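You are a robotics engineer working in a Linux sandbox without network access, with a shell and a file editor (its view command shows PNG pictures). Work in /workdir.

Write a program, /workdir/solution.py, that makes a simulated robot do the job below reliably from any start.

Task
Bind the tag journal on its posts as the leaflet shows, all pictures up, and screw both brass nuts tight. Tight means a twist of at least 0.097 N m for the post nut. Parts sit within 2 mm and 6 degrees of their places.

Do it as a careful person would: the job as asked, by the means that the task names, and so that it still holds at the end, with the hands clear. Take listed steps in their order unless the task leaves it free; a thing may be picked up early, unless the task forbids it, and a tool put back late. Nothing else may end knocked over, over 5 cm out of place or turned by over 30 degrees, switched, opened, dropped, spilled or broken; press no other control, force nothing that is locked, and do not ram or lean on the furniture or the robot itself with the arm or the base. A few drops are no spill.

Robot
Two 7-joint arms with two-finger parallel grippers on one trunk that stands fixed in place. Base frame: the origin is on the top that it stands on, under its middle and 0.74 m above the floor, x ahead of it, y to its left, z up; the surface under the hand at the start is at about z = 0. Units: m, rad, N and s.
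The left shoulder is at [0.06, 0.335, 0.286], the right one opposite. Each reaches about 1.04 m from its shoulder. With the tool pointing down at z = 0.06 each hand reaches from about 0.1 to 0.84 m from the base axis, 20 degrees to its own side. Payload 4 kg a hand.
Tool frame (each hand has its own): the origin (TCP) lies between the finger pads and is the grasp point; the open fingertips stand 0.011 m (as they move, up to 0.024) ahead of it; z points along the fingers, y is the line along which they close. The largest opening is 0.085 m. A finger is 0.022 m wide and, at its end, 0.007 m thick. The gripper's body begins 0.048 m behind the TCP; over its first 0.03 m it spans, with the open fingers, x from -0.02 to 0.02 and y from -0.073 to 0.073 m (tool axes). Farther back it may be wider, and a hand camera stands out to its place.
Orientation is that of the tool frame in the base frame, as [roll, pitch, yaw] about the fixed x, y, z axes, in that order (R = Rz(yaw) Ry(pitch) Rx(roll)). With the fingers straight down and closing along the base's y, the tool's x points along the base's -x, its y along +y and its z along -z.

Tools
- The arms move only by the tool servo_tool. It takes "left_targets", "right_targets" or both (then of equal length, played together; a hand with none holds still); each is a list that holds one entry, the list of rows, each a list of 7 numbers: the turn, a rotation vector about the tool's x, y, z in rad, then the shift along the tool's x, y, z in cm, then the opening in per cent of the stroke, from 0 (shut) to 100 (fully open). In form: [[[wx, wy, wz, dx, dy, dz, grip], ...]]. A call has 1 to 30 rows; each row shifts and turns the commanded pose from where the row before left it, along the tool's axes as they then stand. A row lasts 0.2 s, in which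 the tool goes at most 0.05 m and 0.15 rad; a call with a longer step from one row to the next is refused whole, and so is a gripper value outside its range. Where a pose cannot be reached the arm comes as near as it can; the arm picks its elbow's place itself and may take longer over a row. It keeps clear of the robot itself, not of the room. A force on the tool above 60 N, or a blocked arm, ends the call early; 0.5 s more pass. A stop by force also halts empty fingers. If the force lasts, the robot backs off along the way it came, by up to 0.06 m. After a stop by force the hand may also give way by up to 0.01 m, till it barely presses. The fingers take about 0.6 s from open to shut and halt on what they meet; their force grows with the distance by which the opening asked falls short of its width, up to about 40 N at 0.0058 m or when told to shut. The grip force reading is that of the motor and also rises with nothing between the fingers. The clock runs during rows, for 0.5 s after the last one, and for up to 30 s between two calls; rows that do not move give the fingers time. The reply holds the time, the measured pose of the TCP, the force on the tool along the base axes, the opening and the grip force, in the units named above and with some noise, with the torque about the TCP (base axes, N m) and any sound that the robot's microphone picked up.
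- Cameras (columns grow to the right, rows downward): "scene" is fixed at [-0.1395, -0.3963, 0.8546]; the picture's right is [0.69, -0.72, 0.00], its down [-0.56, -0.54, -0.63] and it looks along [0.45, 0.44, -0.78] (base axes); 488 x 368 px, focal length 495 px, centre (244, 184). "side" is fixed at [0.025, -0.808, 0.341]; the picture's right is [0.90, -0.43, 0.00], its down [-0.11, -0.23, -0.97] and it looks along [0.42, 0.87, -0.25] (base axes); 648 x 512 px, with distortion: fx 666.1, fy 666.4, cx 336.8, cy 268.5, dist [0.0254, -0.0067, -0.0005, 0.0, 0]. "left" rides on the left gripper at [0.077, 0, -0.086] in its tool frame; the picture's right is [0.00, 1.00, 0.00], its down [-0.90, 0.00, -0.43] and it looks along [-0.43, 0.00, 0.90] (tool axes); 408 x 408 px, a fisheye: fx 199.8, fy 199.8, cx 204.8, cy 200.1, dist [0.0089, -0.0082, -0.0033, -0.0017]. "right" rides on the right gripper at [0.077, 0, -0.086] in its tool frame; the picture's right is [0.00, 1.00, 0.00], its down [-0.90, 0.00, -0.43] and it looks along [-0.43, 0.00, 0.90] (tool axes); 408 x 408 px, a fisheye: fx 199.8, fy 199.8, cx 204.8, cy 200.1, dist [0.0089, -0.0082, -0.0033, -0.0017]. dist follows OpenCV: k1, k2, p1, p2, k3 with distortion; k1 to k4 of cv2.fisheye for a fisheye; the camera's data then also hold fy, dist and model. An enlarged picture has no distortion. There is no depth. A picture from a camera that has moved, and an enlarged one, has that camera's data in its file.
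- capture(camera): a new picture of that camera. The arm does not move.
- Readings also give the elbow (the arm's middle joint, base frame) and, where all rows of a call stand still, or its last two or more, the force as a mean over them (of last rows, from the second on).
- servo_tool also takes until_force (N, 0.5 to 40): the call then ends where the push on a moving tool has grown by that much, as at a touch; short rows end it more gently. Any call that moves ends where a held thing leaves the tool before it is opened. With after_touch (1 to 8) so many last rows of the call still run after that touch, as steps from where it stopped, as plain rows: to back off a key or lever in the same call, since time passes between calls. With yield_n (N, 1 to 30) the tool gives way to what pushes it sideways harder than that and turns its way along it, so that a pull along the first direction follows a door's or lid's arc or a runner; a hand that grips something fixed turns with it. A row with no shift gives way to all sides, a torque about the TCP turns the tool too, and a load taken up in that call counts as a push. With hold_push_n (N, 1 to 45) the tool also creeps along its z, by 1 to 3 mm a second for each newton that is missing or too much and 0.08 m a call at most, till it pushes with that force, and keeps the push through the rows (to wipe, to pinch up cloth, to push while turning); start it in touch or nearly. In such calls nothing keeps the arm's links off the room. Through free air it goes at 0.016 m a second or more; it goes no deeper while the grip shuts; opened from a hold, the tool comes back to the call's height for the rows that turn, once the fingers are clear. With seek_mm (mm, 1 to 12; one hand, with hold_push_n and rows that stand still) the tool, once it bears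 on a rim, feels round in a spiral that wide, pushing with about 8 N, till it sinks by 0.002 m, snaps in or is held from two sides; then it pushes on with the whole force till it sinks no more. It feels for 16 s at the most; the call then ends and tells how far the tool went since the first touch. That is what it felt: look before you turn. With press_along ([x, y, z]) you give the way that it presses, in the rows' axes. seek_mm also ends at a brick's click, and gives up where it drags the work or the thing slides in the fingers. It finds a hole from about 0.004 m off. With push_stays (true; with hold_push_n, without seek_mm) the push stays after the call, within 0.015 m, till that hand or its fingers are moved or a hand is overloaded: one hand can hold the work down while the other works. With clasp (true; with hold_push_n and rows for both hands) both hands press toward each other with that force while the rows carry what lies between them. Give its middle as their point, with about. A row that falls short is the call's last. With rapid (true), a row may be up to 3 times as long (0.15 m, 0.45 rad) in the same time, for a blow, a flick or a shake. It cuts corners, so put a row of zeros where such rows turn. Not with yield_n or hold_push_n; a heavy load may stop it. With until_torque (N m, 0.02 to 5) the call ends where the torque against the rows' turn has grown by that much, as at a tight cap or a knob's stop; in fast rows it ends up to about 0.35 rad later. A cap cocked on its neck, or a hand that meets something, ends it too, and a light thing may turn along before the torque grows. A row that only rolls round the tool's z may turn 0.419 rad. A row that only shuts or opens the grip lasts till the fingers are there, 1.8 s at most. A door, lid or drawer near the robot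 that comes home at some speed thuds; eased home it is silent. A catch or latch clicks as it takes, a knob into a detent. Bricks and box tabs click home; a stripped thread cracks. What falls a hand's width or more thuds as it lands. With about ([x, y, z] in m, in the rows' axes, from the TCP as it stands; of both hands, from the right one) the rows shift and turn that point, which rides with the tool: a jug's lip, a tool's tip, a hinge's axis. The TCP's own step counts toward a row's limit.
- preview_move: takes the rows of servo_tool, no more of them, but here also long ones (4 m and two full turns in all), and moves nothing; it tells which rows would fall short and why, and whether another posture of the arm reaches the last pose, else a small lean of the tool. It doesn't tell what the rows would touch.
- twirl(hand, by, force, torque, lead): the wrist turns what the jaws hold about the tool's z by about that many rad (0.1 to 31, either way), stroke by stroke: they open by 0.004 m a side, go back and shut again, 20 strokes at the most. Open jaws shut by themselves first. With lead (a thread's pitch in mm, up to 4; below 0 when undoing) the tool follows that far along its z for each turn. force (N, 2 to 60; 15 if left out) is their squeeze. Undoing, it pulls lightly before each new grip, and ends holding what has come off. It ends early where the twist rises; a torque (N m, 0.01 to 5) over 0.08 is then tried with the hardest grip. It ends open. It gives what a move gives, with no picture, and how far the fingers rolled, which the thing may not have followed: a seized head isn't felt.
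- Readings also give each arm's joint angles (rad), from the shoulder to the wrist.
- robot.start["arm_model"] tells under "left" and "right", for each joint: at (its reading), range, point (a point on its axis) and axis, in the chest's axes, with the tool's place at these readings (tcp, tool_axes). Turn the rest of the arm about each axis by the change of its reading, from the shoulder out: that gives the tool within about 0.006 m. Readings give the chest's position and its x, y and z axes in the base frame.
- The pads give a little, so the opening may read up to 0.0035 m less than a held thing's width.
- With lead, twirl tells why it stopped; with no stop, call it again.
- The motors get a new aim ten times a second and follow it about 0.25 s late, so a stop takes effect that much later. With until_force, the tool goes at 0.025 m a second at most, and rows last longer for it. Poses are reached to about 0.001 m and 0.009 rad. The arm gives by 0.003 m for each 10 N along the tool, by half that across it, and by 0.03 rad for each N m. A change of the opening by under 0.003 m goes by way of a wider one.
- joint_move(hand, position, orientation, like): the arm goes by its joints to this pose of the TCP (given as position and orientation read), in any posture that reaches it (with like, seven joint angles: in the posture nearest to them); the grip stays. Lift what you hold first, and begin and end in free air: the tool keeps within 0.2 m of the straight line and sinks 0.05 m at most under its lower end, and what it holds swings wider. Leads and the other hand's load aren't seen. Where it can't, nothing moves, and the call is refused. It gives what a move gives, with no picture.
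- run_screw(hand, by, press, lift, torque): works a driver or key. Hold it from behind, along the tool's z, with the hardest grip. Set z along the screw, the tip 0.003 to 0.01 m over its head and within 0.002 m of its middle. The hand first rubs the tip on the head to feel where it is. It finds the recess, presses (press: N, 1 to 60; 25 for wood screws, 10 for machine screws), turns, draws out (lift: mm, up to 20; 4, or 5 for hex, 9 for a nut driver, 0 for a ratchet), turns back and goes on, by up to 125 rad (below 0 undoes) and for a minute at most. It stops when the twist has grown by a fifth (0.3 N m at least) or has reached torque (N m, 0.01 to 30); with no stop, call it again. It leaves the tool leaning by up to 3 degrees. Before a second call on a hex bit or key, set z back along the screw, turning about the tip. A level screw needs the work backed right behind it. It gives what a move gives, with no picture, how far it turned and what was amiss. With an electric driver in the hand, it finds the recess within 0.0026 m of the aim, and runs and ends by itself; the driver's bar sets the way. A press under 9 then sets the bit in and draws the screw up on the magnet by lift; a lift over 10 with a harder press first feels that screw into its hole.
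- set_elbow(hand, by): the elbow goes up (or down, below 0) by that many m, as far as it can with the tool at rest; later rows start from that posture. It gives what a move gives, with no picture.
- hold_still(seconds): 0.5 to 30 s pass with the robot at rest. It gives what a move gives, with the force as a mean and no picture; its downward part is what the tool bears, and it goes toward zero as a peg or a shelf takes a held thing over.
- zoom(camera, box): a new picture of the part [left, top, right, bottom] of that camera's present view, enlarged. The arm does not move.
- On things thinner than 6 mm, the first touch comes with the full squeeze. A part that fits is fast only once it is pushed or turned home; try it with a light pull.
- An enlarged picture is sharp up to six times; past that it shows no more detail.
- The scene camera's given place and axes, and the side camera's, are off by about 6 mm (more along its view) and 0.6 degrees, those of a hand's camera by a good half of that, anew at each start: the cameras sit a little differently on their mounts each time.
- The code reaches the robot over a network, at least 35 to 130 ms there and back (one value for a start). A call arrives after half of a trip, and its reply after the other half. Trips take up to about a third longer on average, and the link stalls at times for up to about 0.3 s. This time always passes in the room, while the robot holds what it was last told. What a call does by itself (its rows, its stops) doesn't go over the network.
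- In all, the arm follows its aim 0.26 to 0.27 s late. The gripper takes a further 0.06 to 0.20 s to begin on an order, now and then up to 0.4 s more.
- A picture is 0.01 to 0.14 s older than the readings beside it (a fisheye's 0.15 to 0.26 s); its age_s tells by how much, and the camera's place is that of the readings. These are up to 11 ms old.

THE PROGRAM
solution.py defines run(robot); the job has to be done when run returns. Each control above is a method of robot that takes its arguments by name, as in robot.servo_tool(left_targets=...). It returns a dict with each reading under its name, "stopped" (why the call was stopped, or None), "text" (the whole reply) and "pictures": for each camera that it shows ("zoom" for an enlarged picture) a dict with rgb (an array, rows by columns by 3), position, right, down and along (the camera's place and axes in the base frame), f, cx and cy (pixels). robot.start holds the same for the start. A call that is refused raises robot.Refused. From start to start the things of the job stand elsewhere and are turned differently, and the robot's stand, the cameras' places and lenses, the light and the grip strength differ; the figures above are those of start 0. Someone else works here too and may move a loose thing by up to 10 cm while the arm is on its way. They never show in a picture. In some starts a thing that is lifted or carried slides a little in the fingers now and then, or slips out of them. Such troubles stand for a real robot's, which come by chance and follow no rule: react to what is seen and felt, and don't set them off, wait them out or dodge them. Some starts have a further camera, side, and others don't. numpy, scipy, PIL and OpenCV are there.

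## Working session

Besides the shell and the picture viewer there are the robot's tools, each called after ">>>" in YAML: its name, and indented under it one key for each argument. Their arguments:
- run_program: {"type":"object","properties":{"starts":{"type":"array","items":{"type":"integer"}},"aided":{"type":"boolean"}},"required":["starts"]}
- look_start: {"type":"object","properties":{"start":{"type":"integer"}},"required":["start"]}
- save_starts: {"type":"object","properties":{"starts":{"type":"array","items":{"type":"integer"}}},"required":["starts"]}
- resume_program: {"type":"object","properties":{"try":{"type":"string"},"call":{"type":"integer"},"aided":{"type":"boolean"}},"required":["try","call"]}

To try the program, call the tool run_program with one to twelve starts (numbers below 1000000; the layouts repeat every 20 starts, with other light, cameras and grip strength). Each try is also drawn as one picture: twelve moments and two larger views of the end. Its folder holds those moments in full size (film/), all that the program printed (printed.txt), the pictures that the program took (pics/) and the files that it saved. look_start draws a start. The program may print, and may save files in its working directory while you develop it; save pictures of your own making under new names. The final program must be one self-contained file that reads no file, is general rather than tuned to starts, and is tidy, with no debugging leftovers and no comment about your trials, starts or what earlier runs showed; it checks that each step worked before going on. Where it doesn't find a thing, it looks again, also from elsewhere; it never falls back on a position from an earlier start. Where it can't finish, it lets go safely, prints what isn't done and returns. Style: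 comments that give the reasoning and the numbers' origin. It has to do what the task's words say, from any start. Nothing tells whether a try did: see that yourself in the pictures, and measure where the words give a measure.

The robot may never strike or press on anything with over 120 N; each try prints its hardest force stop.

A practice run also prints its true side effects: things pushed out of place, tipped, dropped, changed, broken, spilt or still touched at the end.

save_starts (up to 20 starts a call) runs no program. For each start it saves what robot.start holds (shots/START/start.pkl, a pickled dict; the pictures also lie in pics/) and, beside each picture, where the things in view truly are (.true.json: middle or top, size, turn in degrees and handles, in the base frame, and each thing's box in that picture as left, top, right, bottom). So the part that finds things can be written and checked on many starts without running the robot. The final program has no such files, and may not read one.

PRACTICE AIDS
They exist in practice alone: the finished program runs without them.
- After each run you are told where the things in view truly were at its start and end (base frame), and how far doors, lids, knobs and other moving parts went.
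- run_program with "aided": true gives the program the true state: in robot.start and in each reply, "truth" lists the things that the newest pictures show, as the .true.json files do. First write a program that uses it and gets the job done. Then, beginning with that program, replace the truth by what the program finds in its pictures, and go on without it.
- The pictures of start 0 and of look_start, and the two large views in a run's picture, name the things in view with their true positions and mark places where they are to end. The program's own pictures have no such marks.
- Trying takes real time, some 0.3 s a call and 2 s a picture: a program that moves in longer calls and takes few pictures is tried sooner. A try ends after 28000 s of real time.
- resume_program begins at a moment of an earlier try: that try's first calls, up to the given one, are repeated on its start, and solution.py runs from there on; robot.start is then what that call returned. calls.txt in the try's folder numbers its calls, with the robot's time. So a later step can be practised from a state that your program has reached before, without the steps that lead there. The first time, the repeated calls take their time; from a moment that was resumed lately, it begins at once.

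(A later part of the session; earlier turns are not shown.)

>>> run_program:
  starts: [24,28,34,0,15,19,22,31]

```text
start 24: the program ran to its end; ended at 1635 s after 556 calls; force stops 0; side effects: none; picture: runs/030_start24/film.png
truly, at the start (base frame, m): page block middle [0.26, 0.157, 0.019], turned -88.0 degrees; spacer strip middle [0.268, -0.176, 0.018], turned -90.0 degrees; page block middle [0.38, 0.306, 0.019], turned -88.0 degrees; spacer strip middle [0.268, -0.222, 0.018], turned -90.0 degrees; page block middle [0.256, 0.301, 0.019], turned -88.0 degrees; spacer strip middle [0.268, -0.268, 0.018], turned -90.0 degrees; page block middle [0.384, 0.162, 0.019], turned -88.0 degrees; spacer strip middle [0.268, -0.314, 0.018], turned -90.0 degrees; front cover middle [0.39, -0.223, 0.018], turned -90.0 degrees; leather strip middle [0.268, -0.36, 0.018], turned -90.0 degrees; post nut middle [0.199, -0.359, 0.015], turned -2.0 degrees; post nut middle [0.38, -0.114, 0.007], turned -72.0 degrees; leaflet middle [0.601, 0.077, 0.133], turned -87.0 degrees; back cover middle [0.295, -0.005, 0.048], turned -90.0 degrees; spacer board middle [0.328, -0.268, 0.008], turned -90.0 degrees; binding jig middle [0.295, -0.005, 0.014], turned -90.0 degrees
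truly, at the end (base frame, m): page block middle [0.293, -0.009, 0.032], turned -90.0 degrees; spacer strip middle [0.292, 0.041, 0.034], turned -90.0 degrees; page block middle [0.293, -0.009, 0.039], turned -90.0 degrees; spacer strip middle [0.292, 0.041, 0.048], turned -90.0 degrees; page block middle [0.293, -0.009, 0.046], turned -90.0 degrees; spacer strip middle [0.293, 0.041, 0.041], turned -90.0 degrees; page block middle [0.293, -0.009, 0.053], turned -90.0 degrees; spacer strip middle [0.292, 0.041, 0.055], turned -90.0 degrees; front cover middle [0.293, -0.005, 0.058], turned -89.0 degrees; leather strip middle [0.293, 0.041, 0.061], turned -89.0 degrees; post nut middle [0.274, 0.04, 0.07], turned 124.0 degrees; post nut middle [0.311, 0.041, 0.069], turned -107.0 degrees; spacer board middle [0.328, -0.268, 0.008], turned -90.0 degrees; page board middle [0.32, 0.232, 0.008], turned -88.0 degrees
Trouble (step 3, the spacer strip): the spacer strip did not go on the posts
Trouble (screw on the first nut): a nut did not come down tight on the stack
Trouble (screw on the second nut): a nut did not come down tight on the stack
The journal is bound and both nuts are tight.

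start 28: the program ran to its end; ended at 2561 s after 910 calls; force stops 0; side effects: none; picture: runs/030_start28/film.png
truly, at the start (base frame, m): page block middle [0.266, 0.175, 0.019], turned -89.0 degrees; spacer strip middle [0.27, -0.168, 0.018], turned -90.0 degrees; page block middle [0.389, 0.32, 0.019], turned -89.0 degrees; spacer strip middle [0.27, -0.214, 0.018], turned -90.0 degrees; page block middle [0.265, 0.319, 0.019], turned -89.0 degrees; spacer strip middle [0.27, -0.26, 0.018], turned -90.0 degrees; page block middle [0.39, 0.176, 0.019], turned -89.0 degrees; spacer strip middle [0.27, -0.306, 0.018], turned -90.0 degrees; front cover middle [0.392, -0.215, 0.018], turned -90.0 degrees; leather strip middle [0.27, -0.352, 0.018], turned -90.0 degrees; post nut middle [0.49, -0.392, 0.007], turned 138.0 degrees; post nut middle [0.318, -0.469, 0.01], turned -34.0 degrees; leaflet middle [0.594, 0.054, 0.133], turned -89.0 degrees; back cover middle [0.295, -0.005, 0.048], turned -90.0 degrees; binding jig middle [0.295, -0.005, 0.014], turned -90.0 degrees; spacer board middle [0.33, -0.26, 0.008], turned -90.0 degrees
truly, at the end (base frame, m): page block middle [0.292, -0.013, 0.032], turned -89.0 degrees; spacer strip middle [0.29, 0.037, 0.034], turned -88.0 degrees; page block middle [0.292, -0.013, 0.039], turned -89.0 degrees; spacer strip middle [0.291, 0.037, 0.048], turned -89.0 degrees; page block middle [0.292, -0.013, 0.046], turned -89.0 degrees; spacer strip middle [0.291, 0.037, 0.041], turned -89.0 degrees; page block middle [0.291, -0.013, 0.053], turned -89.0 degrees; spacer strip middle [0.291, 0.037, 0.055], turned -89.0 degrees; front cover middle [0.291, -0.009, 0.058], turned -89.0 degrees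; leather strip middle [0.291, 0.037, 0.061], turned -89.0 degrees; post nut middle [0.272, 0.036, 0.069], turned 119.0 degrees; post nut middle [0.309, 0.037, 0.069], turned 119.0 degrees; spacer board middle [0.33, -0.26, 0.008], turned -90.0 degrees; page board middle [0.327, 0.248, 0.008], turned -89.0 degrees
Trouble (step 3, the spacer strip): the spacer strip did not go on the posts
Trouble (step 3, the spacer strip): the spacer strip did not go on the posts
Trouble (step 3, the spacer strip): the spacer strip did not go on the posts
Trouble (step 7, the spacer strip): the spacer strip did not go on the posts
Trouble (step 9, the spacer strip): the spacer strip did not go on the posts
Trouble (screw on the first nut): a nut did not come down tight on the stack
Trouble (screw on the second nut): no loose nut was found
Trouble (screw on the second nut): no loose nut was found
Trouble (screw on the second nut): a nut did not come down tight on the stack
The journal is bound and both nuts are tight.

start 34: the program ran to its end; ended at 1508 s after 509 calls; force stops 0; side effects: none; picture: runs/030_start34/film.png
truly, at the start (base frame, m): page block middle [0.27, 0.363, 0.019], turned -92.0 degrees; spacer strip middle [0.27, 0.032, 0.018], turned -90.0 degrees; page block middle [0.398, 0.503, 0.019], turned -92.0 degrees; spacer strip middle [0.27, -0.014, 0.018], turned -90.0 degrees; page block middle [0.274, 0.506, 0.019], turned -92.0 degrees; spacer strip middle [0.27, -0.06, 0.018], turned -90.0 degrees; page block middle [0.394, 0.359, 0.019], turned -92.0 degrees; spacer strip middle [0.27, -0.106, 0.018], turned -90.0 degrees; front cover middle [0.392, -0.015, 0.018], turned -90.0 degrees; leather strip middle [0.27, -0.152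, 0.018], turned -90.0 degrees; post nut middle [0.215, -0.131, 0.015], turned 84.0 degrees; post nut middle [0.17, -0.184, 0.007], turned -22.0 degrees; spacer board middle [0.33, -0.06, 0.008], turned -90.0 degrees; back cover middle [0.295, 0.195, 0.048], turned -90.0 degrees; page board middle [0.334, 0.433, 0.008], turned -92.0 degrees; leaflet middle [0.592, 0.174, 0.133], turned -93.0 degrees
truly, at the end (base frame, m): page block middle [0.295, 0.192, 0.032], turned -90.0 degrees; spacer strip middle [0.295, 0.242, 0.055], turned -90.0 degrees; page block middle [0.295, 0.192, 0.039], turned -90.0 degrees; spacer strip middle [0.295, 0.242, 0.048], turned -90.0 degrees; page block middle [0.295, 0.192, 0.046], turned -90.0 degrees; spacer strip middle [0.295, 0.241, 0.034], turned -90.0 degrees; page block middle [0.295, 0.192, 0.053], turned -90.0 degrees; spacer strip middle [0.295, 0.242, 0.041], turned -90.0 degrees; front cover middle [0.295, 0.196, 0.058], turned -90.0 degrees; leather strip middle [0.295, 0.242, 0.061], turned -90.0 degrees; post nut middle [0.277, 0.241, 0.069], turned -169.0 degrees; post nut middle [0.314, 0.241, 0.069], turned 171.0 degrees; page board middle [0.334, 0.433, 0.008], turned -92.0 degrees; fabric ink pot middle [0.65, -0.565, 0.028], turned -100.0 degrees; back cover middle [0.295, 0.195, 0.047], turned -90.0 degrees; binding jig middle [0.295, 0.196, 0.014], turned -90.0 degrees
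Trouble (step 10, the front cover): the left arm stopped: stopped in row 11 (left hand): the held thing left the tool; the commanded pose is now the measured on
Trouble (screw on the first nut): a nut did not come down tight on the stack
Trouble (screw on the second nut): a nut did not come down tight on the stack
The journal is bound and both nuts are tight.

start 0: the program ran to its end; ended at 1664 s after 579 calls; force stops 0; side effects: none; picture: runs/030_start0/film.png
truly, at the start (base frame, m): page block middle [0.268, 0.195, 0.019], turned -89.0 degrees; spacer strip middle [0.268, -0.15, 0.018], turned -90.0 degrees; page block middle [0.388, 0.342, 0.019], turned -89.0 degrees; spacer strip middle [0.268, -0.196, 0.018], turned -90.0 degrees; page block middle [0.264, 0.338, 0.019], turned -89.0 degrees; spacer strip middle [0.268, -0.242, 0.018], turned -90.0 degrees; page block middle [0.392, 0.198, 0.019], turned -89.0 degrees; spacer strip middle [0.267, -0.288, 0.018], turned -90.0 degrees; front cover middle [0.39, -0.197, 0.018], turned -90.0 degrees; leather strip middle [0.267, -0.334, 0.018], turned -90.0 degrees; post nut middle [0.104, -0.124, 0.007], turned -103.0 degrees; post nut middle [0.211, -0.244, 0.015], turned 148.0 degrees; leaflet middle [0.599, 0.039, 0.133], turned -91.0 degrees; spacer board middle [0.328, -0.242, 0.008], turned -90.0 degrees; back cover middle [0.295, -0.005, 0.048], turned -90.0 degrees; page board middle [0.328, 0.269, 0.008], turned -89.0 degrees
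truly, at the end (base frame, m): page block middle [0.295, -0.008, 0.032], turned -91.0 degrees; spacer strip middle [0.296, 0.041, 0.034], turned -91.0 degrees; page block middle [0.295, -0.008, 0.039], turned -91.0 degrees; spacer strip middle [0.296, 0.041, 0.041], turned -91.0 degrees; page block middle [0.296, -0.008, 0.046], turned -90.0 degrees; spacer strip middle [0.296, 0.041, 0.048], turned -90.0 degrees; page block middle [0.296, -0.008, 0.053], turned -90.0 degrees; spacer strip middle [0.296, 0.041, 0.055], turned -90.0 degrees; front cover middle [0.296, -0.005, 0.058], turned -90.0 degrees; leather strip middle [0.296, 0.041, 0.061], turned -91.0 degrees; post nut middle [0.314, 0.041, 0.069], turned 23.0 degrees; post nut middle [0.277, 0.041, 0.069], turned -85.0 degrees; page board middle [0.328, 0.269, 0.008], turned -89.0 degrees; spacer board middle [0.328, -0.242, 0.008], turned -90.0 degrees
Trouble (step 9, the spacer strip): the spacer strip was not found
Trouble (screw on the first nut): a nut did not come down tight on the stack
Trouble (screw on the second nut): no loose nut was found
Trouble (screw on the second nut): no loose nut was found
Trouble (screw on the second nut): a nut did not come down tight on the stack
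The journal is bound and both nuts are tight.

start 15: the program ran to its end; ended at 1494 s after 494 calls; force stops 0; side effects: none; picture: runs/030_start15/film.png
truly, at the start (base frame, m): page block middle [0.274, 0.265, 0.019], turned -88.0 degrees; spacer strip middle [0.27, -0.068, 0.018], turned -90.0 degrees; page block middle [0.392, 0.414, 0.019], turned -88.0 degrees; spacer strip middle [0.27, -0.114, 0.018], turned -90.0 degrees; page block middle [0.269, 0.409, 0.019], turned -88.0 degrees; spacer strip middle [0.27, -0.16, 0.018], turned -90.0 degrees; page block middle [0.398, 0.27, 0.019], turned -88.0 degrees; spacer strip middle [0.27, -0.206, 0.018], turned -90.0 degrees; front cover middle [0.392, -0.115, 0.018], turned -90.0 degrees; leather strip middle [0.27, -0.252, 0.018], turned -90.0 degrees; post nut middle [0.157, -0.345, 0.01], turned 176.0 degrees; post nut middle [0.449, -0.041, 0.015], turned -85.0 degrees; leaflet middle [0.592, 0.02, 0.133], turned -92.0 degrees; back cover middle [0.295, 0.095, 0.048], turned -90.0 degrees; spacer board middle [0.33, -0.16, 0.008], turned -90.0 degrees; binding jig middle [0.295, 0.095, 0.014], turned -90.0 degrees
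truly, at the end (base frame, m): page block middle [0.295, 0.09, 0.032], turned -89.0 degrees; spacer strip middle [0.294, 0.14, 0.034], turned -89.0 degrees; page block middle [0.295, 0.09, 0.039], turned -89.0 degrees; spacer strip middle [0.294, 0.14, 0.041], turned -89.0 degrees; page block middle [0.295, 0.09, 0.046], turned -89.0 degrees; spacer strip middle [0.294, 0.14, 0.048], turned -89.0 degrees; page block middle [0.295, 0.09, 0.053], turned -89.0 degrees; spacer strip middle [0.294, 0.14, 0.055], turned -89.0 degrees; front cover middle [0.295, 0.094, 0.058], turned -89.0 degrees; leather strip middle [0.294, 0.14, 0.061], turned -89.0 degrees; post nut middle [0.276, 0.14, 0.069], turned -22.0 degrees; post nut middle [0.313, 0.14, 0.069], turned 37.0 degrees; page board middle [0.333, 0.34, 0.008], turned -88.0 degrees
Trouble (screw on the first nut): a nut did not come down tight on the stack
Trouble (screw on the second nut): a nut did not come down tight on the stack
The journal is bound and both nuts are tight.

start 19: the program ran to its end; ended at 1543 s after 508 calls; force stops 0; side effects: none; picture: runs/030_start19/film.png
truly, at the start (base frame, m): page block middle [0.218, 0.359, 0.019], turned -91.0 degrees; spacer strip middle [0.22, 0.032, 0.018], turned -90.0 degrees; page block middle [0.345, 0.502, 0.019], turned -91.0 degrees; spacer strip middle [0.22, -0.014, 0.018], turned -90.0 degrees; page block middle [0.221, 0.503, 0.019], turned -91.0 degrees; spacer strip middle [0.22, -0.06, 0.018], turned -90.0 degrees; page block middle [0.342, 0.358, 0.019], turned -91.0 degrees; spacer strip middle [0.22, -0.106, 0.018], turned -90.0 degrees; front cover middle [0.342, -0.015, 0.018], turned -90.0 degrees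; leather strip middle [0.22, -0.152, 0.018], turned -90.0 degrees; post nut middle [0.272, -0.08, 0.015], turned 159.0 degrees; post nut middle [0.207, -0.28, 0.01], turned 3.0 degrees; spacer board middle [0.28, -0.06, 0.008], turned -90.0 degrees; back cover middle [0.245, 0.195, 0.048], turned -90.0 degrees; binding jig middle [0.245, 0.195, 0.014], turned -90.0 degrees; leaflet middle [0.553, 0.276, 0.133], turned -88.0 degrees
truly, at the end (base frame, m): page block middle [0.243, 0.19, 0.032], turned -90.0 degrees; spacer strip middle [0.244, 0.24, 0.055], turned -90.0 degrees; page block middle [0.244, 0.191, 0.039], turned -90.0 degrees; spacer strip middle [0.244, 0.24, 0.048], turned -91.0 degrees; page block middle [0.244, 0.19, 0.046], turned -90.0 degrees; spacer strip middle [0.244, 0.24, 0.041], turned -90.0 degrees; page block middle [0.244, 0.19, 0.053], turned -90.0 degrees; spacer strip middle [0.244, 0.24, 0.034], turned -90.0 degrees; front cover middle [0.243, 0.194, 0.058], turned -91.0 degrees; leather strip middle [0.244, 0.24, 0.061], turned -90.0 degrees; post nut middle [0.262, 0.24, 0.069], turned -120.0 degrees; post nut middle [0.225, 0.24, 0.069], turned 146.0 degrees; page board middle [0.281, 0.431, 0.008], turned -91.0 degrees; leaflet middle [0.553, 0.276, 0.133], turned -88.0 degrees; fabric ink pot middle [0.6, -0.565, 0.028], turned -100.0 degrees; printing block middle [0.58, -0.675, 0.013], turned -82.0 degrees
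Trouble (screw on the first nut): a nut did not come down tight on the stack
Trouble (screw on the second nut): a nut did not come down tight on the stack
The journal is bound and both nuts are tight.

start 22: the program ran to its end; ended at 1437 s after 466 calls; force stops 0; side effects: none; picture: runs/030_start22/film.png
truly, at the start (base frame, m): page block middle [0.214, 0.242, 0.019], turned -92.0 degrees; spacer strip middle [0.221, -0.101, 0.018], turned -88.0 degrees; page block middle [0.342, 0.382, 0.019], turned -92.0 degrees; spacer strip middle [0.222, -0.147, 0.018], turned -88.0 degrees; page block middle [0.218, 0.386, 0.019], turned -92.0 degrees; spacer strip middle [0.224, -0.193, 0.018], turned -88.0 degrees; page block middle [0.338, 0.238, 0.019], turned -92.0 degrees; spacer strip middle [0.225, -0.239, 0.018], turned -88.0 degrees; front cover middle [0.344, -0.144, 0.018], turned -88.0 degrees; leather strip middle [0.227, -0.285, 0.018], turned -88.0 degrees; post nut middle [0.553, -0.282, 0.007], turned -144.0 degrees; post nut middle [0.332, -0.237, 0.015], turned 56.0 degrees; leaflet middle [0.559, 0.024, 0.133], turned -90.0 degrees; spacer board middle [0.284, -0.191, 0.008], turned -88.0 degrees; back cover middle [0.245, 0.045, 0.048], turned -90.0 degrees; binding jig middle [0.245, 0.045, 0.014], turned -90.0 degrees
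truly, at the end (base frame, m): page block middle [0.242, 0.041, 0.032], turned -89.0 degrees; spacer strip middle [0.241, 0.09, 0.034], turned -89.0 degrees; page block middle [0.242, 0.041, 0.039], turned -89.0 degrees; spacer strip middle [0.241, 0.09, 0.041], turned -89.0 degrees; page block middle [0.242, 0.041, 0.046], turned -89.0 degrees; spacer strip middle [0.241, 0.09, 0.048], turned -89.0 degrees; page block middle [0.242, 0.041, 0.053], turned -89.0 degrees; spacer strip middle [0.241, 0.091, 0.055], turned -89.0 degrees; front cover middle [0.241, 0.045, 0.058], turned -89.0 degrees; leather strip middle [0.241, 0.091, 0.061], turned -89.0 degrees; post nut middle [0.26, 0.091, 0.069], turned 47.0 degrees; post nut middle [0.223, 0.09, 0.069], turned 157.0 degrees; page board middle [0.278, 0.313, 0.008], turned -92.0 degrees; fabric ink pot middle [0.6, -0.715, 0.028], turned -100.0 degrees
Trouble (screw on the first nut): a nut did not come down tight on the stack
Trouble (screw on the second nut): a nut did not come down tight on the stack
The journal is bound and both nuts are tight.

start 31: the program ran to its end; ended at 1526 s after 521 calls; force stops 0; side effects: none; picture: runs/030_start31/film.png
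truly, at the start (base frame, m): page block middle [0.218, 0.328, 0.019], turned -90.0 degrees; spacer strip middle [0.22, -0.018, 0.018], turned -90.0 degrees; page block middle [0.342, 0.472, 0.019], turned -90.0 degrees; spacer strip middle [0.22, -0.064, 0.018], turned -90.0 degrees; page block middle [0.218, 0.472, 0.019], turned -90.0 degrees; spacer strip middle [0.22, -0.11, 0.018], turned -90.0 degrees; page block middle [0.342, 0.328, 0.019], turned -90.0 degrees; spacer strip middle [0.22, -0.156, 0.018], turned -90.0 degrees; front cover middle [0.342, -0.065, 0.018], turned -90.0 degrees; leather strip middle [0.22, -0.202, 0.018], turned -90.0 degrees; post nut middle [0.437, -0.122, 0.007], turned -101.0 degrees; post nut middle [0.507, -0.208, 0.007], turned -18.0 degrees; leaflet middle [0.547, 0.132, 0.133], turned -85.0 degrees; back cover middle [0.245, 0.145, 0.048], turned -90.0 degrees; binding jig middle [0.245, 0.145, 0.014], turned -90.0 degrees; spacer board middle [0.28, -0.11, 0.008], turned -90.0 degrees
truly, at the end (base frame, m): page block middle [0.245, 0.14, 0.032], turned -91.0 degrees; spacer strip middle [0.245, 0.189, 0.041], turned -91.0 degrees; page block middle [0.245, 0.14, 0.039], turned -91.0 degrees; spacer strip middle [0.245, 0.189, 0.034], turned -90.0 degrees; page block middle [0.245, 0.14, 0.046], turned -90.0 degrees; spacer strip middle [0.244, 0.189, 0.055], turned -90.0 degrees; page block middle [0.245, 0.14, 0.053], turned -90.0 degrees; spacer strip middle [0.244, 0.189, 0.048], turned -90.0 degrees; front cover middle [0.245, 0.143, 0.058], turned -90.0 degrees; leather strip middle [0.244, 0.189, 0.061], turned -90.0 degrees; post nut middle [0.263, 0.189, 0.069], turned -15.0 degrees; post nut middle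 [0.226, 0.189, 0.069], turned 100.0 degrees; page board middle [0.28, 0.4, 0.008], turned -90.0 degrees; fabric ink pot middle [0.6, -0.615, 0.028], turned -100.0 degrees
Trouble (step 7, the spacer strip): the spacer strip was not found
Trouble (screw on the first nut): a nut did not come down tight on the stack
Trouble (screw on the second nut): a nut did not come down tight on the stack
The journal is bound and both nuts are tight.
```

```bash
cd /workdir/runs; grep -n 'twirl\|postnut\|Trouble (screw\|heldnut' 030_start15/debug.txt | cut -c1-260; echo; grep -h 'twirl' 030_start{24,34,22}/debug.txt | cut -c1-220
```

```text
196:  heldnut#105 q=0.85 [312.2, 141.9, 88.5] d [-0.4, 0.3, 0.4]
200:  postnut#106 q=0.88 [312.7, 140.0, 72.7] d [-0.8, -1.6, 5.6]
202:    twirl 31 0.11 -> False [312.9, 140.5, 92.8] |fingers rolled: 16.057|strokes: 6
203:    twirl 20 0.11 -> False [313.2, 140.4, 92.2] |fingers rolled: 15.708|strokes: 6
204:  postnut#108 q=0.79 [313.5, 139.8, 68.5] d [-0.3, 0.7, -4.0]
206:Trouble (screw on the first nut): a nut did not come down tight on the stack
209:  postnut#121 q=0.89 [314.0, 140.4, 69.9] d [0.1, 1.4, -3.4]
210:  postnut#123 q=0.89 [313.8, 140.2, 69.6] d [0.1, 1.3, -3.5]
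212:    twirl 31 0.11 -> True [313.8, 140.4, 91.8] |fingers rolled: 2.845|strokes: 4|stopped: the twist at the wrist rose to the torque asked for
213:    twirl 1.0 0.135 -> True [313.8, 140.3, 91.8] |fingers rolled: 0.035|strokes: 2|stopped: the twist at the wrist rose to the torque asked for
214:  postnut#125 q=0.91 [313.2, 140.8, 68.6] d [-0.2, 1.1, -3.9]
228:  heldnut#132 q=0.79 [276.8, 141.3, 89.3] d [-0.5, 0.6, -0.0]
232:  postnut#133 q=0.77 [276.2, 140.9, 73.0] d [0.4, 1.7, -2.1]
234:    twirl 31 0.11 -> False [276.0, 140.3, 92.8] |fingers rolled: 15.882|strokes: 6
235:    twirl 20 0.11 -> False [275.8, 139.7, 91.2] |fingers rolled: 15.708|strokes: 6
236:  postnut#135 q=0.81 [275.8, 139.6, 68.5] d [-0.9, 0.2, -4.0]
238:Trouble (screw on the second nut): a nut did not come down tight on the stack
240:  postnut#148 q=0.77 [275.8, 139.6, 68.7] d [-0.5, 0.7, -3.8]
241:  postnut#150 q=0.71 [275.8, 139.4, 68.8] d [-0.5, 0.7, -3.8]
243:    twirl 31 0.11 -> True [276.7, 140.0, 91.0] |fingers rolled: 2.461|strokes: 3|stopped: the twist at the wrist rose to the torque asked for
244:    twirl 1.0 0.135 -> True [277.0, 139.8, 91.0] |fingers rolled: 0.017|strokes: 2|stopped: the twist at the wrist rose to the torque asked for
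245:  postnut#152 q=0.80 [276.1, 140.3, 68.3] d [-0.6, 0.7, -3.8]
247:  postnut#155 q=0.86 [313.1, 140.9, 68.5] d [-0.4, 1.0, -4.3]
249:    twirl 31 0.11 -> True [313.1, 140.2, 91.0] |fingers rolled: 0.035|strokes: 2|stopped: the twist at the wrist rose to the torque asked for
250:    twirl 1.0 0.135 -> True [313.5, 140.4, 90.8] |fingers rolled: 0.035|strokes: 2|stopped: the twist at the wrist rose to the torque asked for
251:  postnut#157 q=0.86 [313.3, 139.9, 68.4] d [-0.4, 0.8, -4.5]

    twirl 31 0.11 -> False [310.6, 42.0, 92.1] |fingers rolled: 16.232|strokes: 6
    twirl 20 0.11 -> False [311.2, 42.4, 89.7] |fingers rolled: 15.708|strokes: 6
    twirl 31 0.11 -> True [308.9, 41.1, 91.1] |fingers rolled: 2.129|strokes: 3|stopped: the twist at the wrist rose to the torque asked for
    twirl 1.0 0.135 -> True [309.2, 40.7, 90.9] |fingers rolled: 0.035|strokes: 2|stopped: the twist at the wrist rose to the torque asked for
    twirl 31 0.11 -> False [274.7, 40.3, 93.0] |fingers rolled: 16.406|strokes: 6
    twirl 20 0.11 -> False [274.3, 42.0, 92.8] |fingers rolled: 15.708|strokes: 6
    twirl 31 0.11 -> True [274.4, 41.5, 92.9] |fingers rolled: 0.017|strokes: 2|stopped: the twist at the wrist rose to the torque asked for
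    twirl 1.0 0.135 -> True [275.2, 41.9, 92.9] |fingers rolled: 0.035|strokes: 2|stopped: the twist at the wrist rose to the torque asked for
    twirl 31 0.11 -> True [310.3, 41.3, 91.7] |fingers rolled: 0.035|strokes: 2|stopped: the twist at the wrist rose to the torque asked for
    twirl 1.0 0.135 -> True [310.5, 40.6, 91.6] |fingers rolled: 0.035|strokes: 2|stopped: the twist at the wrist rose to the torque asked for
    twirl 31 0.11 -> False [312.3, 242.3, 90.3] |fingers rolled: 16.755|strokes: 6
    twirl 20 0.11 -> False [311.7, 242.9, 88.5] |fingers rolled: 15.708|strokes: 6
    twirl 31 0.11 -> True [311.1, 240.5, 90.9] |fingers rolled: 1.693|strokes: 3|stopped: the twist at the wrist rose to the torque asked for
    twirl 1.0 0.135 -> True [312.4, 240.5, 90.8] |fingers rolled: 0.017|strokes: 2|stopped: the twist at the wrist rose to the torque asked for
    twirl 31 0.11 -> False [276.8, 242.6, 91.3] |fingers rolled: 16.93|strokes: 6
    twirl 20 0.11 -> False [277.8, 242.7, 90.5] |fingers rolled: 15.708|strokes: 6
    twirl 31 0.11 -> True [275.9, 241.8, 94.6] |fingers rolled: 1.972|strokes: 3|stopped: the twist at the wrist rose to the torque asked for
    twirl 1.0 0.135 -> True [277.0, 241.2, 94.5] |fingers rolled: 0.681|strokes: 2|stopped: the twist at the wrist rose to the torque asked for
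    twirl 31 0.11 -> True [313.8, 240.9, 93.6] |fingers rolled: 0.035|strokes: 2|stopped: the twist at the wrist rose to the torque asked for
    twirl 1.0 0.135 -> True [314.0, 241.1, 93.4] |fingers rolled: 0.035|strokes: 2|stopped: the twist at the wrist rose to the torque asked for
    twirl 31 0.11 -> False [259.6, 89.4, 94.7] |fingers rolled: 15.882|strokes: 6
    twirl 20 0.11 -> False [260.2, 89.5, 94.2] |fingers rolled: 15.882|strokes: 6
    twirl 31 0.11 -> True [259.5, 89.1, 91.4] |fingers rolled: 1.902|strokes: 3|stopped: the twist at the wrist rose to the torque asked for
    twirl 1.0 0.135 -> False [260.3, 88.8, 91.1] |fingers rolled: 0.995|strokes: 2
    twirl 31 0.11 -> False [222.3, 90.2, 91.2] |fingers rolled: 16.581|strokes: 6
    twirl 20 0.11 -> False [223.8, 91.2, 89.8] |fingers rolled: 15.708|strokes: 6
    twirl 31 0.11 -> True [223.3, 89.7, 92.0] |fingers rolled: 1.85|strokes: 3|stopped: the twist at the wrist rose to the torque asked for
    twirl 1.0 0.135 -> True [223.3, 89.6, 91.8] |fingers rolled: 0.035|strokes: 2|stopped: the twist at the wrist rose to the torque asked for
    twirl 31 0.11 -> True [259.6, 91.0, 92.6] |fingers rolled: 0.035|strokes: 2|stopped: the twist at the wrist rose to the torque asked for
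    twirl 1.0 0.135 -> False [259.4, 90.8, 92.5] |fingers rolled: 0.995|strokes: 2
```

View /workdir/runs/030_start15/film.png

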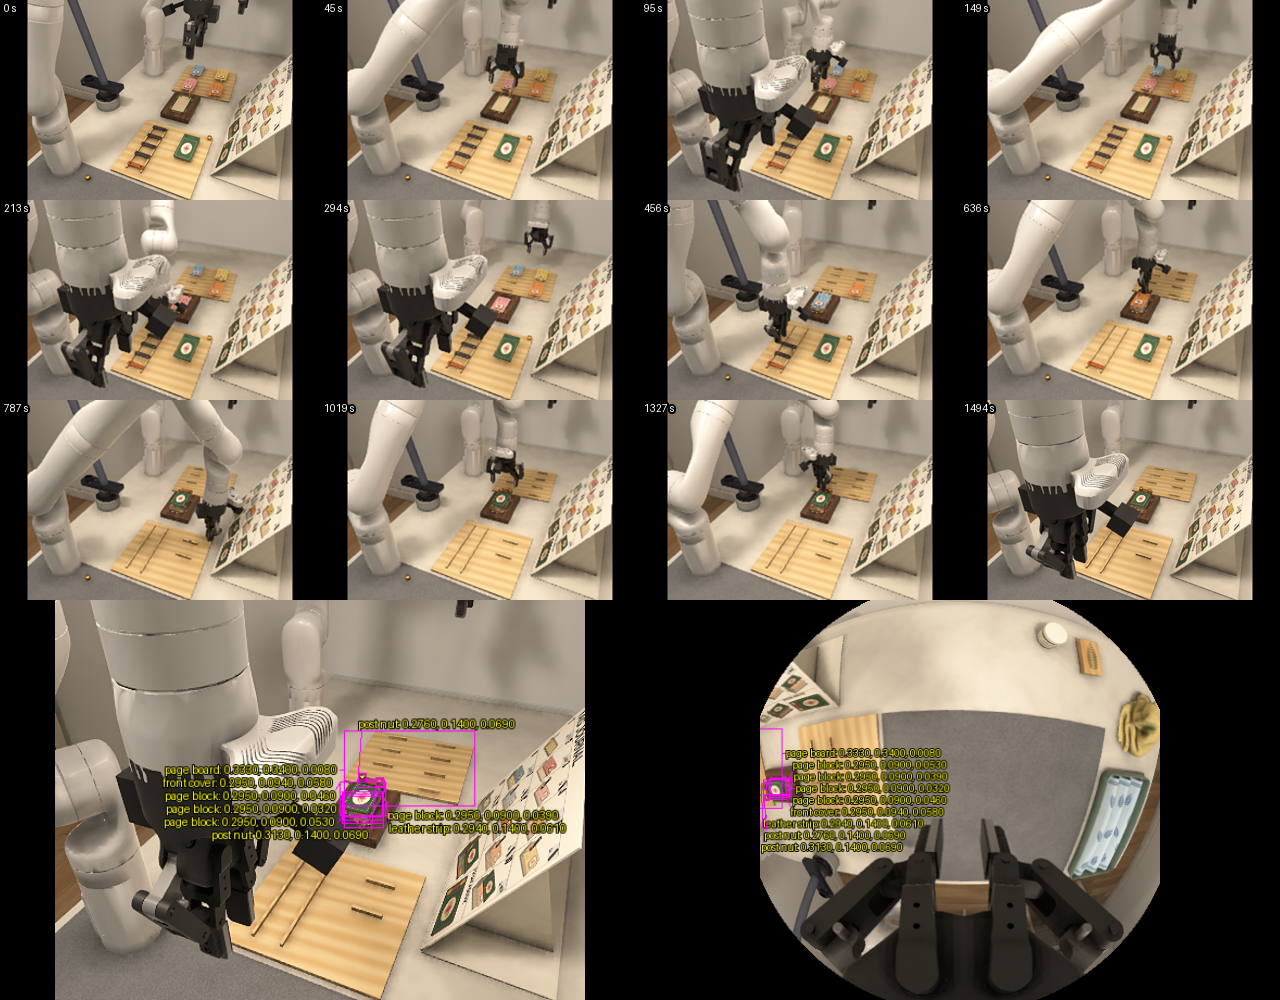

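```bash
cd /workdir/runs; grep -h SOUND 030*/debug.txt | cut -c1-200 | sort | uniq -c | head -20; n=$(grep -n 'heldnut' 030_start24/debug.txt | tail -1 | cut -d: -f1); tail -n +$n 030_start24/debug.txt | cut -c1-210; for d in 030*; do echo $d $(grep -h 'twirl' $d/debug.txt | sed 's/.*-> \([TF]\).*rolled: \([0-9.]*\).*/\1\2/' | tr '\n' ' '); done
```

```text
  heldnut#156 q=0.88 [274.1, 40.1, 88.7] d [0.0, 0.2, 0.3]
    left [('until_force', 2)] stop=10 (left hand): TOUCH at [273.2, 40.7, 94.4] aim-err [-0.0, -0.5, 0.0] goal [273.2, 41.2, 91.9] F [0.1 0.5 0.9] gap 0.0144
    left [('hold_push_n', 3)] stop=None at [272.7, 40.2, 93.5] aim-err [-0.1, -0.0, -0.9] goal [272.8, 40.3, 94.4] F [1.7 4.4 3.6] gap 0.0144
    gap asked 0.0244 got 0.0245 F [0.07 0.27 0.03] at [272.7, 40.3, 93.5] aim-err [0.0, 0.1, 0.0]
  postnut#157 q=0.74 [272.6, 40.6, 71.9] d [-0.5, 0.4, -1.0]
    left [('until_force', 3)] stop=None at [273.1, 39.5, 94.5] aim-err [0.4, -1.1, -0.0] goal [272.6, 40.6, 94.5] F [ 0.1  0.4 -0.7] gap 0.0264
    twirl 31 0.11 -> False [274.7, 40.3, 93.0] |fingers rolled: 16.406|strokes: 6
    twirl 20 0.11 -> False [274.3, 42.0, 92.8] |fingers rolled: 15.708|strokes: 6
  postnut#159 q=0.74 [274.2, 41.5, 68.0] d [-0.7, 1.3, -1.9]
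  fit#161+1 left front  q=0.91 [292.8, 41.5, 59.3] rpy [0.0, -0.0, -90.5] | d [0.0, 1.2, 0.0] rpy [0.0, -0.0, -1.1]
Trouble (screw on the second nut): a nut did not come down tight on the stack
    right [] stop=None at [363.7, 148.6, 247.9] aim-err [-0.5, -1.4, -2.1] goal [364.2, 150.0, 250.0] F [-0.11 -0.3  -0.17] gap 0.0852
survey (1,) leaflet [503.1, 74.4, -0.0] rpy [-0.0, -0.0, 2.3]
  postnut#172 q=0.73 [273.5, 40.8, 69.9] d [-0.3, 0.6, -2.4]
  postnut#174 q=0.80 [273.7, 41.1, 69.8] d [-0.4, 0.6, -2.8]
    right [('until_force', 3)] stop=None at [274.0, 41.7, 93.0] aim-err [0.4, 0.6, 0.6] goal [273.7, 41.1, 92.4] F [-0.4 -0.4  0.7] gap 0.0262
    twirl 31 0.11 -> True [274.4, 41.5, 92.9] |fingers rolled: 0.017|strokes: 2|stopped: the twist at the wrist rose to the torque asked for
    twirl 1.0 0.135 -> True [275.2, 41.9, 92.9] |fingers rolled: 0.035|strokes: 2|stopped: the twist at the wrist rose to the torque asked for
  postnut#176 q=0.70 [273.1, 41.0, 69.9] d [-0.4, 0.6, -2.6]
  fit#178+1 right front  q=0.73 [291.8, 41.2, 60.9] rpy [-0.0, -0.0, -89.7] | d [-0.4, -0.0, 0.1] rpy [-0.0, -0.0, 0.5]
  postnut#179 q=0.72 [310.2, 41.5, 69.3] d [-0.2, 0.9, -3.3]
    right [('until_force', 3)] stop=None at [310.2, 41.4, 91.7] aim-err [0.0, -0.1, -0.1] goal [310.2, 41.5, 91.9] F [0.5 0.  0.1] gap 0.0267
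    twirl 31 0.11 -> True [310.3, 41.3, 91.7] |fingers rolled: 0.035|strokes: 2|stopped: the twist at the wrist rose to the torque asked for
    twirl 1.0 0.135 -> True [310.5, 40.6, 91.6] |fingers rolled: 0.035|strokes: 2|stopped: the twist at the wrist rose to the torque asked for
  postnut#181 q=0.58 [309.9, 40.9, 69.3] d [-0.3, 0.9, -3.5]
  fit#183+1 right front  q=0.94 [291.6, 40.4, 60.7] rpy [0.0, 0.0, -89.4] | d [0.7, -0.2, -0.1] rpy [0.0, 0.0, 0.3]
The journal is bound and both nuts are tight.
030_start0 F16.232 F15.708 T2.129 T0.035 F16.406 F15.708 T2.234 T0.035 T0.035 T0.035
030_start15 F16.057 F15.708 T2.845 T0.035 F15.882 F15.708 T2.461 T0.017 T0.035 T0.035
030_start19 F15.533 F15.708 T3.194 F0.995 F15.533 F15.708 T3.752 T0.035 T0.209 F0.995
030_start22 F15.882 F15.882 T1.902 F0.995 F16.581 F15.708 T1.85 T0.035 T0.035 F0.995
030_start24 F16.232 F15.708 T2.129 T0.035 F16.406 F15.708 T0.017 T0.035 T0.035 T0.035
030_start28 F16.406 F15.708 T2.147 T0.035 F16.232 F15.708 T2.234 T0.035 T0.035 T0.035
030_start31 F15.708 F15.708 T2.601 T0.035 F15.708 F15.708 T3.368 T0.035 T0.035 T0.035
030_start34 F16.755 F15.708 T1.693 T0.017 F16.93 F15.708 T1.972 T0.681 T0.035 T0.035
```

```bash
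cd /workdir/dev; cat t_screw.py t_tw.py | cut -c1-220; for r in 025 026; do cat ../runs/${r}_start1/printed.txt | cut -c1-260 | head -40; done
```

```text
def run(robot):
    bench = restore(robot, '020_start1'); arm = bench.arms[0]
    try:
        bench.use(arm)
        seen = bench.sightings(NUT, [0.0]); print([(round(s, 2), r1(p[:3, 3])) for s, p in seen[:8]])
        guess = min((p for s, p in seen), key=lambda p: np.linalg.norm(p[:2, 3] - [.391, -.269]))
        axes = hand_axes(0.0); grip = frame(-UP * 2 * MM - axes[:, 2] * finger_length(NUT_WIDTH), axes)
        arm.opening = 27 / .85
        box = lambda p: p[:3, 3] + circle(.02, 4)[:, :3]
        arm.travel(bench.beside(arm, raised(guess @ grip))); v1 = arm.zoom(box(guess))
        arm.move(raised(guess @ grip)); v2 = arm.zoom(box(guess))
        rough, sc = match_colour([v1, v2], NUT, guess, np.array([8 * MM] * 3 + [1e-4] * 3))
        nut, q = fit_nut([v1, v2], rough, np.array([5 * MM] * 3 + [1e-4] * 3)); print('nut', pstr(nut), q)
        nut = frame(nut[:3, 3])
        arm.travel(raised(nut @ grip)); arm.pick_up(nut @ grip, NUT_WIDTH)
        grip = inverse(nut) @ arm.pose; grip[1, 3] = 0
        post = apply(arm.jig, [0, POST_SPACING / 2, POST_HEIGHT])
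        over = frame(post + UP * (NUT_WALL / 2 + .012))
        arm.travel(over @ grip)
        v = picture_of(arm, FRONT_COVER, bench.top(arm, 9), .012)
        now = locate([v], FRONT_COVER, bench.top(arm, 9), ON_THE_STACK)
        if now is not None: bench.shift_posts(bench.top(arm, 9), now)
        post = apply(arm.jig, [0, POST_SPACING / 2, POST_HEIGHT]); print('post', r1(post))
        held = arm.pose @ inverse(grip); v = arm.zoom(box(held)); entry('nut', v, c=held)
        h2, q = fit_nut([v], held, np.array([MM, MM, MM, .03, .03, 1e-4])); print('held', pstr(held), pstr(h2), q)
        over = frame(post + UP * (NUT_WALL / 2 + .005))
        arm.move(over @ grip)
        print('over', r1(apply(arm.pose @ inverse(grip), -UP * NUT_WALL / 2) - post))
        arm.feel(shifted(arm.aim, -UP * .013), 2, MM)
        print('touch', r1(apply(arm.pose @ inverse(grip), -UP * NUT_WALL / 2) - post), arm.force)
        r = robot.zoom(camera='right', box=[150, 130, 260, 240]); print(tr(r))
        for k in range(2):
            r = robot.servo_tool(right_targets=[[[0, 0, 0.2, 0, 0, 0, 0]] * 8], hold_push_n=3); arm.read(r)
            print('roll', r['stopped'], r1(apply(arm.pose @ inverse(grip), -UP * NUT_WALL / 2) - post), arm.force, r['right_moment'], np.round(arm.joints[6], 2)); print(' ', r['text'][:600].replace('\n', ' | '))
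            r = robot.zoom(camera='right', box=[150, 130, 260, 240]); print(tr(r))
            break
    except Trouble as t: print('GIVE UP', t)
    finally:
        dump(robot)
def run(robot):
    def T(): return [(t[0][:4], t[1], t[2]) for t in tr(robot.zoom(camera='right', box=[120, 100, 290, 270])) if t[1][1] > 0 and t[0][0] in 'pb']
    for tq in (0.05, 0.08, 0.1, 0.13, 0.13, 0.16, 0.16, 0.2, 0.2, 0.25, 0.3, 0.4):
        t = _time.time()
        r = robot.twirl(hand='right', by=31 if tq < .06 else 1.5, force=15, torque=tq, lead=0.8); print(' ', tq, r['text'].split('1.0]]')[-1].replace('\n', '|'), T(), r['time'])
```

```bash
cd /workdir/runs; for d in 030*; do echo $d $(grep -h 'picked' $d/debug.txt | sed 's/.*force //' | tr '\n' ' '); done; for s in 19 22; do n=$(grep -n 'heldnut' 030_start$s/debug.txt | head -1 | cut -d: -f1); tail -n +$n 030_start$s/debug.txt | grep 'twirl\|postnut\|until_force' | cut -c1-150; echo; done
```

```text
030_start0 40.2 40.5 39.1 39.6 40.1 39.9 39.7 40.0 39.7 39.7 39.4 40.1
030_start15 39.1 38.5 38.9 38.5 38.9 38.7 39.1 38.9 39.2 39.1 39.1 38.9 38.9
030_start19 21.6 21.7 22.2 21.8 21.7 22.0 21.9 22.0 22.2 22.0 22.7 21.5 21.6 22.3
030_start22 22.1 22.2 22.9 23.2 22.5 22.7 22.4 22.4 22.7 23.1 22.6 22.5
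030_start24 33.3 33.1 34.0 33.9 34.1 33.8 33.8 33.9 33.8 33.9 33.7 34.2 34.4 33.5 34.2
030_start28 31.6 31.9 32.2 31.8 32.2 31.3 31.8 31.8 32.0 31.5 31.7 32.0 31.2 31.2 31.6 32.2 31.0 31.9
030_start31 28.8 28.8 28.8 29.0 29.0 28.6 28.7 28.3 28.7 29.3 28.8 28.6
030_start34 27.9 27.8 27.8 27.5 28.0 27.9 27.4 27.7 27.7 27.9 28.1 27.6 28.5 27.6
    right [('until_force', 2)] stop=10 (right hand): TOUCH at [261.7, 239.8, 95.8] aim-err [0.6, 0.3, 0.0] goal [261.0, 239.5, 93.7] F [0.9 0.  0.7] g
  postnut#118 q=0.84 [262.8, 240.3, 72.9] d [1.1, 2.0, -1.1]
    right [('until_force', 3)] stop=None at [262.7, 239.9, 94.7] aim-err [-0.1, -0.4, -0.8] goal [262.8, 240.3, 95.5] F [0.7 0.3 0.4] gap 0.0267
    twirl 31 0.11 -> False [262.7, 239.4, 93.4] |fingers rolled: 15.533|strokes: 6
    twirl 20 0.11 -> False [263.0, 239.5, 91.3] |fingers rolled: 15.708|strokes: 6
  postnut#120 q=0.81 [262.8, 240.2, 69.1] d [0.3, 0.9, -2.4]
  postnut#133 q=0.82 [263.0, 240.2, 69.3] d [0.2, 1.2, -3.3]
  postnut#135 q=0.85 [262.4, 239.8, 68.5] d [-0.1, 1.0, -3.9]
    right [('until_force', 3)] stop=None at [262.2, 240.0, 91.3] aim-err [-0.3, 0.2, 0.2] goal [262.4, 239.8, 91.1] F [0.7 0.9 0.2] gap 0.0268
    twirl 31 0.11 -> True [263.2, 239.6, 90.5] |fingers rolled: 3.194|strokes: 4|stopped: the twist at the wrist rose to the torque asked for
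    twirl 1.0 0.135 -> False [263.5, 239.7, 90.7] |fingers rolled: 0.995|strokes: 2
  postnut#137 q=0.84 [262.8, 240.3, 68.9] d [0.1, 1.0, -3.2]
    left [('until_force', 3)] stop=None at [207.6, -278.1, 29.5] aim-err [0.1, 0.4, -0.7] goal [207.5, -278.6, 30.2] F [-0.2 -0.1  0.2] gap 0.0265
    left [('until_force', 3)] stop=12 (left hand): TOUCH at [288.7, -107.7, 34.7] aim-err [-0.3, 0.5, 0.0] goal [289.0, -108.2, 17.9] F [0.1 1.  0.3] 
    right [('until_force', 3)] stop=None at [288.8, -109.2, 38.2] aim-err [-0.6, 0.1, 0.6] goal [289.3, -109.2, 37.6] F [ 0.2 -0.6 -0.3] gap 0.0272
    right [('until_force', 2)] stop=9 (right hand): TOUCH at [224.6, 240.7, 98.8] aim-err [-0.9, -0.1, 0.0] goal [225.5, 240.8, 95.3] F [ 0.8 -0.4  0.
    right [('until_force', 2)] stop=1 (right hand): TOUCH at [224.6, 240.6, 98.7] aim-err [-0.9, -0.2, 0.0] goal [225.5, 240.8, 95.3] F [1.2 0.8 1.6] 
    right [('until_force', 2)] stop=2 (right hand): TOUCH at [224.3, 239.7, 98.8] aim-err [-1.2, -1.1, 0.0] goal [225.5, 240.8, 95.3] F [0.9 0.5 1.1] 
    right [('until_force', 2)] stop=1 (right hand): TOUCH at [224.7, 240.2, 98.8] aim-err [-0.8, -0.6, 0.0] goal [225.5, 240.8, 95.3] F [0.3 0.  2.3] 
    right [('until_force', 2)] stop=1 (right hand): TOUCH at [224.4, 240.7, 98.4] aim-err [-1.1, -0.1, 0.0] goal [225.5, 240.8, 95.3] F [2.1 0.3 2. ] 
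  postnut#145 q=0.62 [225.3, 240.4, 72.8] d [0.0, 1.0, -1.3]
    right [('until_force', 3)] stop=None at [225.9, 240.9, 95.3] aim-err [0.5, 0.5, -0.2] goal [225.3, 240.4, 95.4] F [-0.6 -0.3 -1. ] gap 0.0268
    twirl 31 0.11 -> False [223.9, 239.2, 92.9] |fingers rolled: 15.533|strokes: 6
    twirl 20 0.11 -> False [225.2, 239.6, 90.4] |fingers rolled: 15.708|strokes: 6
  postnut#147 q=0.78 [224.8, 239.9, 68.3] d [-0.9, -0.1, -3.4]
  postnut#160 q=0.80 [224.7, 240.0, 68.7] d [-0.5, 0.4, -3.4]
  postnut#162 q=0.81 [225.1, 240.1, 69.1] d [-0.5, 0.5, -3.3]
    right [('until_force', 3)] stop=None at [225.7, 240.2, 92.8] aim-err [0.6, 0.1, 1.0] goal [225.1, 240.1, 91.7] F [-0.1  0.3 -0.5] gap 0.0274
    twirl 31 0.11 -> True [224.7, 238.8, 91.5] |fingers rolled: 3.752|strokes: 4|stopped: the twist at the wrist rose to the torque asked for
    twirl 1.0 0.135 -> True [224.6, 238.7, 91.5] |fingers rolled: 0.035|strokes: 2|stopped: the twist at the wrist rose to the torque asked for
  postnut#164 q=0.83 [224.2, 239.5, 67.9] d [-0.9, 0.1, -3.7]
  postnut#167 q=0.81 [261.4, 240.4, 68.4] d [-0.2, 0.9, -3.8]
    right [('until_force', 3)] stop=None at [261.2, 239.8, 91.5] aim-err [-0.3, -0.6, 0.5] goal [261.4, 240.4, 91.0] F [-0.2  0.1 -0.1] gap 0.0269
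    twirl 31 0.11 -> True [261.6, 239.9, 91.1] |fingers rolled: 0.209|strokes: 2|stopped: the twist at the wrist rose to the torque asked for
    twirl 1.0 0.135 -> False [261.9, 239.2, 91.0] |fingers rolled: 0.995|strokes: 2
  postnut#169 q=0.78 [261.6, 239.7, 68.3] d [-0.2, 0.7, -3.6]

    right [('until_force', 2)] stop=10 (right hand): TOUCH at [258.6, 90.0, 96.1] aim-err [0.4, -0.1, 0.0] goal [258.2, 90.1, 93.3] F [ 0.8 -0.1  0.5]
  postnut#105 q=0.78 [258.9, 90.5, 73.1] d [0.8, 2.0, -2.0]
    right [('until_force', 3)] stop=None at [259.7, 90.5, 95.8] aim-err [0.8, 0.1, 0.1] goal [258.9, 90.5, 95.7] F [ 0.2  0.8 -0.7] gap 0.0264
    twirl 31 0.11 -> False [259.6, 89.4, 94.7] |fingers rolled: 15.882|strokes: 6
    twirl 20 0.11 -> False [260.2, 89.5, 94.2] |fingers rolled: 15.882|strokes: 6
  postnut#107 q=0.77 [259.9, 89.5, 68.8] d [0.1, 0.8, -3.5]
  postnut#120 q=0.85 [260.7, 90.3, 70.6] d [0.4, 1.6, -2.7]
  postnut#122 q=0.83 [260.4, 90.0, 69.7] d [0.2, 1.4, -3.1]
    right [('until_force', 3)] stop=None at [260.2, 89.9, 91.7] aim-err [-0.2, -0.1, -0.6] goal [260.4, 90.0, 92.3] F [ 0.6 -0.8 -0.2] gap 0.0265
    twirl 31 0.11 -> True [259.5, 89.1, 91.4] |fingers rolled: 1.902|strokes: 3|stopped: the twist at the wrist rose to the torque asked for
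    twirl 1.0 0.135 -> False [260.3, 88.8, 91.1] |fingers rolled: 0.995|strokes: 2
  postnut#124 q=0.80 [259.9, 89.4, 68.6] d [-0.1, 1.1, -3.9]
    left [('until_force', 3)] stop=None at [331.9, -236.5, 35.9] aim-err [-0.5, -0.1, 0.8] goal [332.4, -236.5, 35.1] F [ 0.5 -0.1 -0.3] gap 0.0268
    left [('until_force', 2)] stop=7 (left hand): TOUCH at [222.7, 90.9, 96.4] aim-err [-0.6, 0.6, 0.0] goal [223.3, 90.3, 93.8] F [0.5 0.4 0.4] gap 0
  postnut#130 q=0.75 [222.7, 90.4, 71.8] d [-0.5, 0.4, -0.8]
    left [('until_force', 3)] stop=None at [223.2, 90.5, 93.3] aim-err [0.5, 0.0, -1.1] goal [222.7, 90.4, 94.4] F [-0.3  0.5 -0.5] gap 0.0265
    twirl 31 0.11 -> False [222.3, 90.2, 91.2] |fingers rolled: 16.581|strokes: 6
    twirl 20 0.11 -> False [223.8, 91.2, 89.8] |fingers rolled: 15.708|strokes: 6
  postnut#132 q=0.81 [223.2, 91.5, 66.3] d [-0.8, 2.0, -2.9]
  postnut#145 q=0.77 [222.8, 89.7, 69.2] d [-0.4, 0.9, -3.3]
  postnut#147 q=0.72 [223.0, 90.0, 69.7] d [-0.4, 0.9, -3.0]
    right [('until_force', 3)] stop=None at [223.9, 89.7, 92.4] aim-err [0.8, -0.2, 0.1] goal [223.0, 90.0, 92.3] F [ 0.3 -0.5  0. ] gap 0.0271
    twirl 31 0.11 -> True [223.3, 89.7, 92.0] |fingers rolled: 1.85|strokes: 3|stopped: the twist at the wrist rose to the torque asked for
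    twirl 1.0 0.135 -> True [223.3, 89.6, 91.8] |fingers rolled: 0.035|strokes: 2|stopped: the twist at the wrist rose to the torque asked for
  postnut#149 q=0.81 [222.8, 90.2, 70.2] d [-0.3, 1.0, -2.7]
  postnut#152 q=0.81 [259.8, 91.0, 69.6] d [0.1, 1.3, -3.4]
    right [('until_force', 3)] stop=None at [258.8, 91.4, 92.8] aim-err [-1.0, 0.4, 0.6] goal [259.8, 91.0, 92.2] F [-0.5 -0.2 -0.1] gap 0.0264
    twirl 31 0.11 -> True [259.6, 91.0, 92.6] |fingers rolled: 0.035|strokes: 2|stopped: the twist at the wrist rose to the torque asked for
    twirl 1.0 0.135 -> False [259.4, 90.8, 92.5] |fingers rolled: 0.995|strokes: 2
  postnut#154 q=0.77 [259.0, 90.5, 68.9] d [-0.2, 1.1, -4.0]
```

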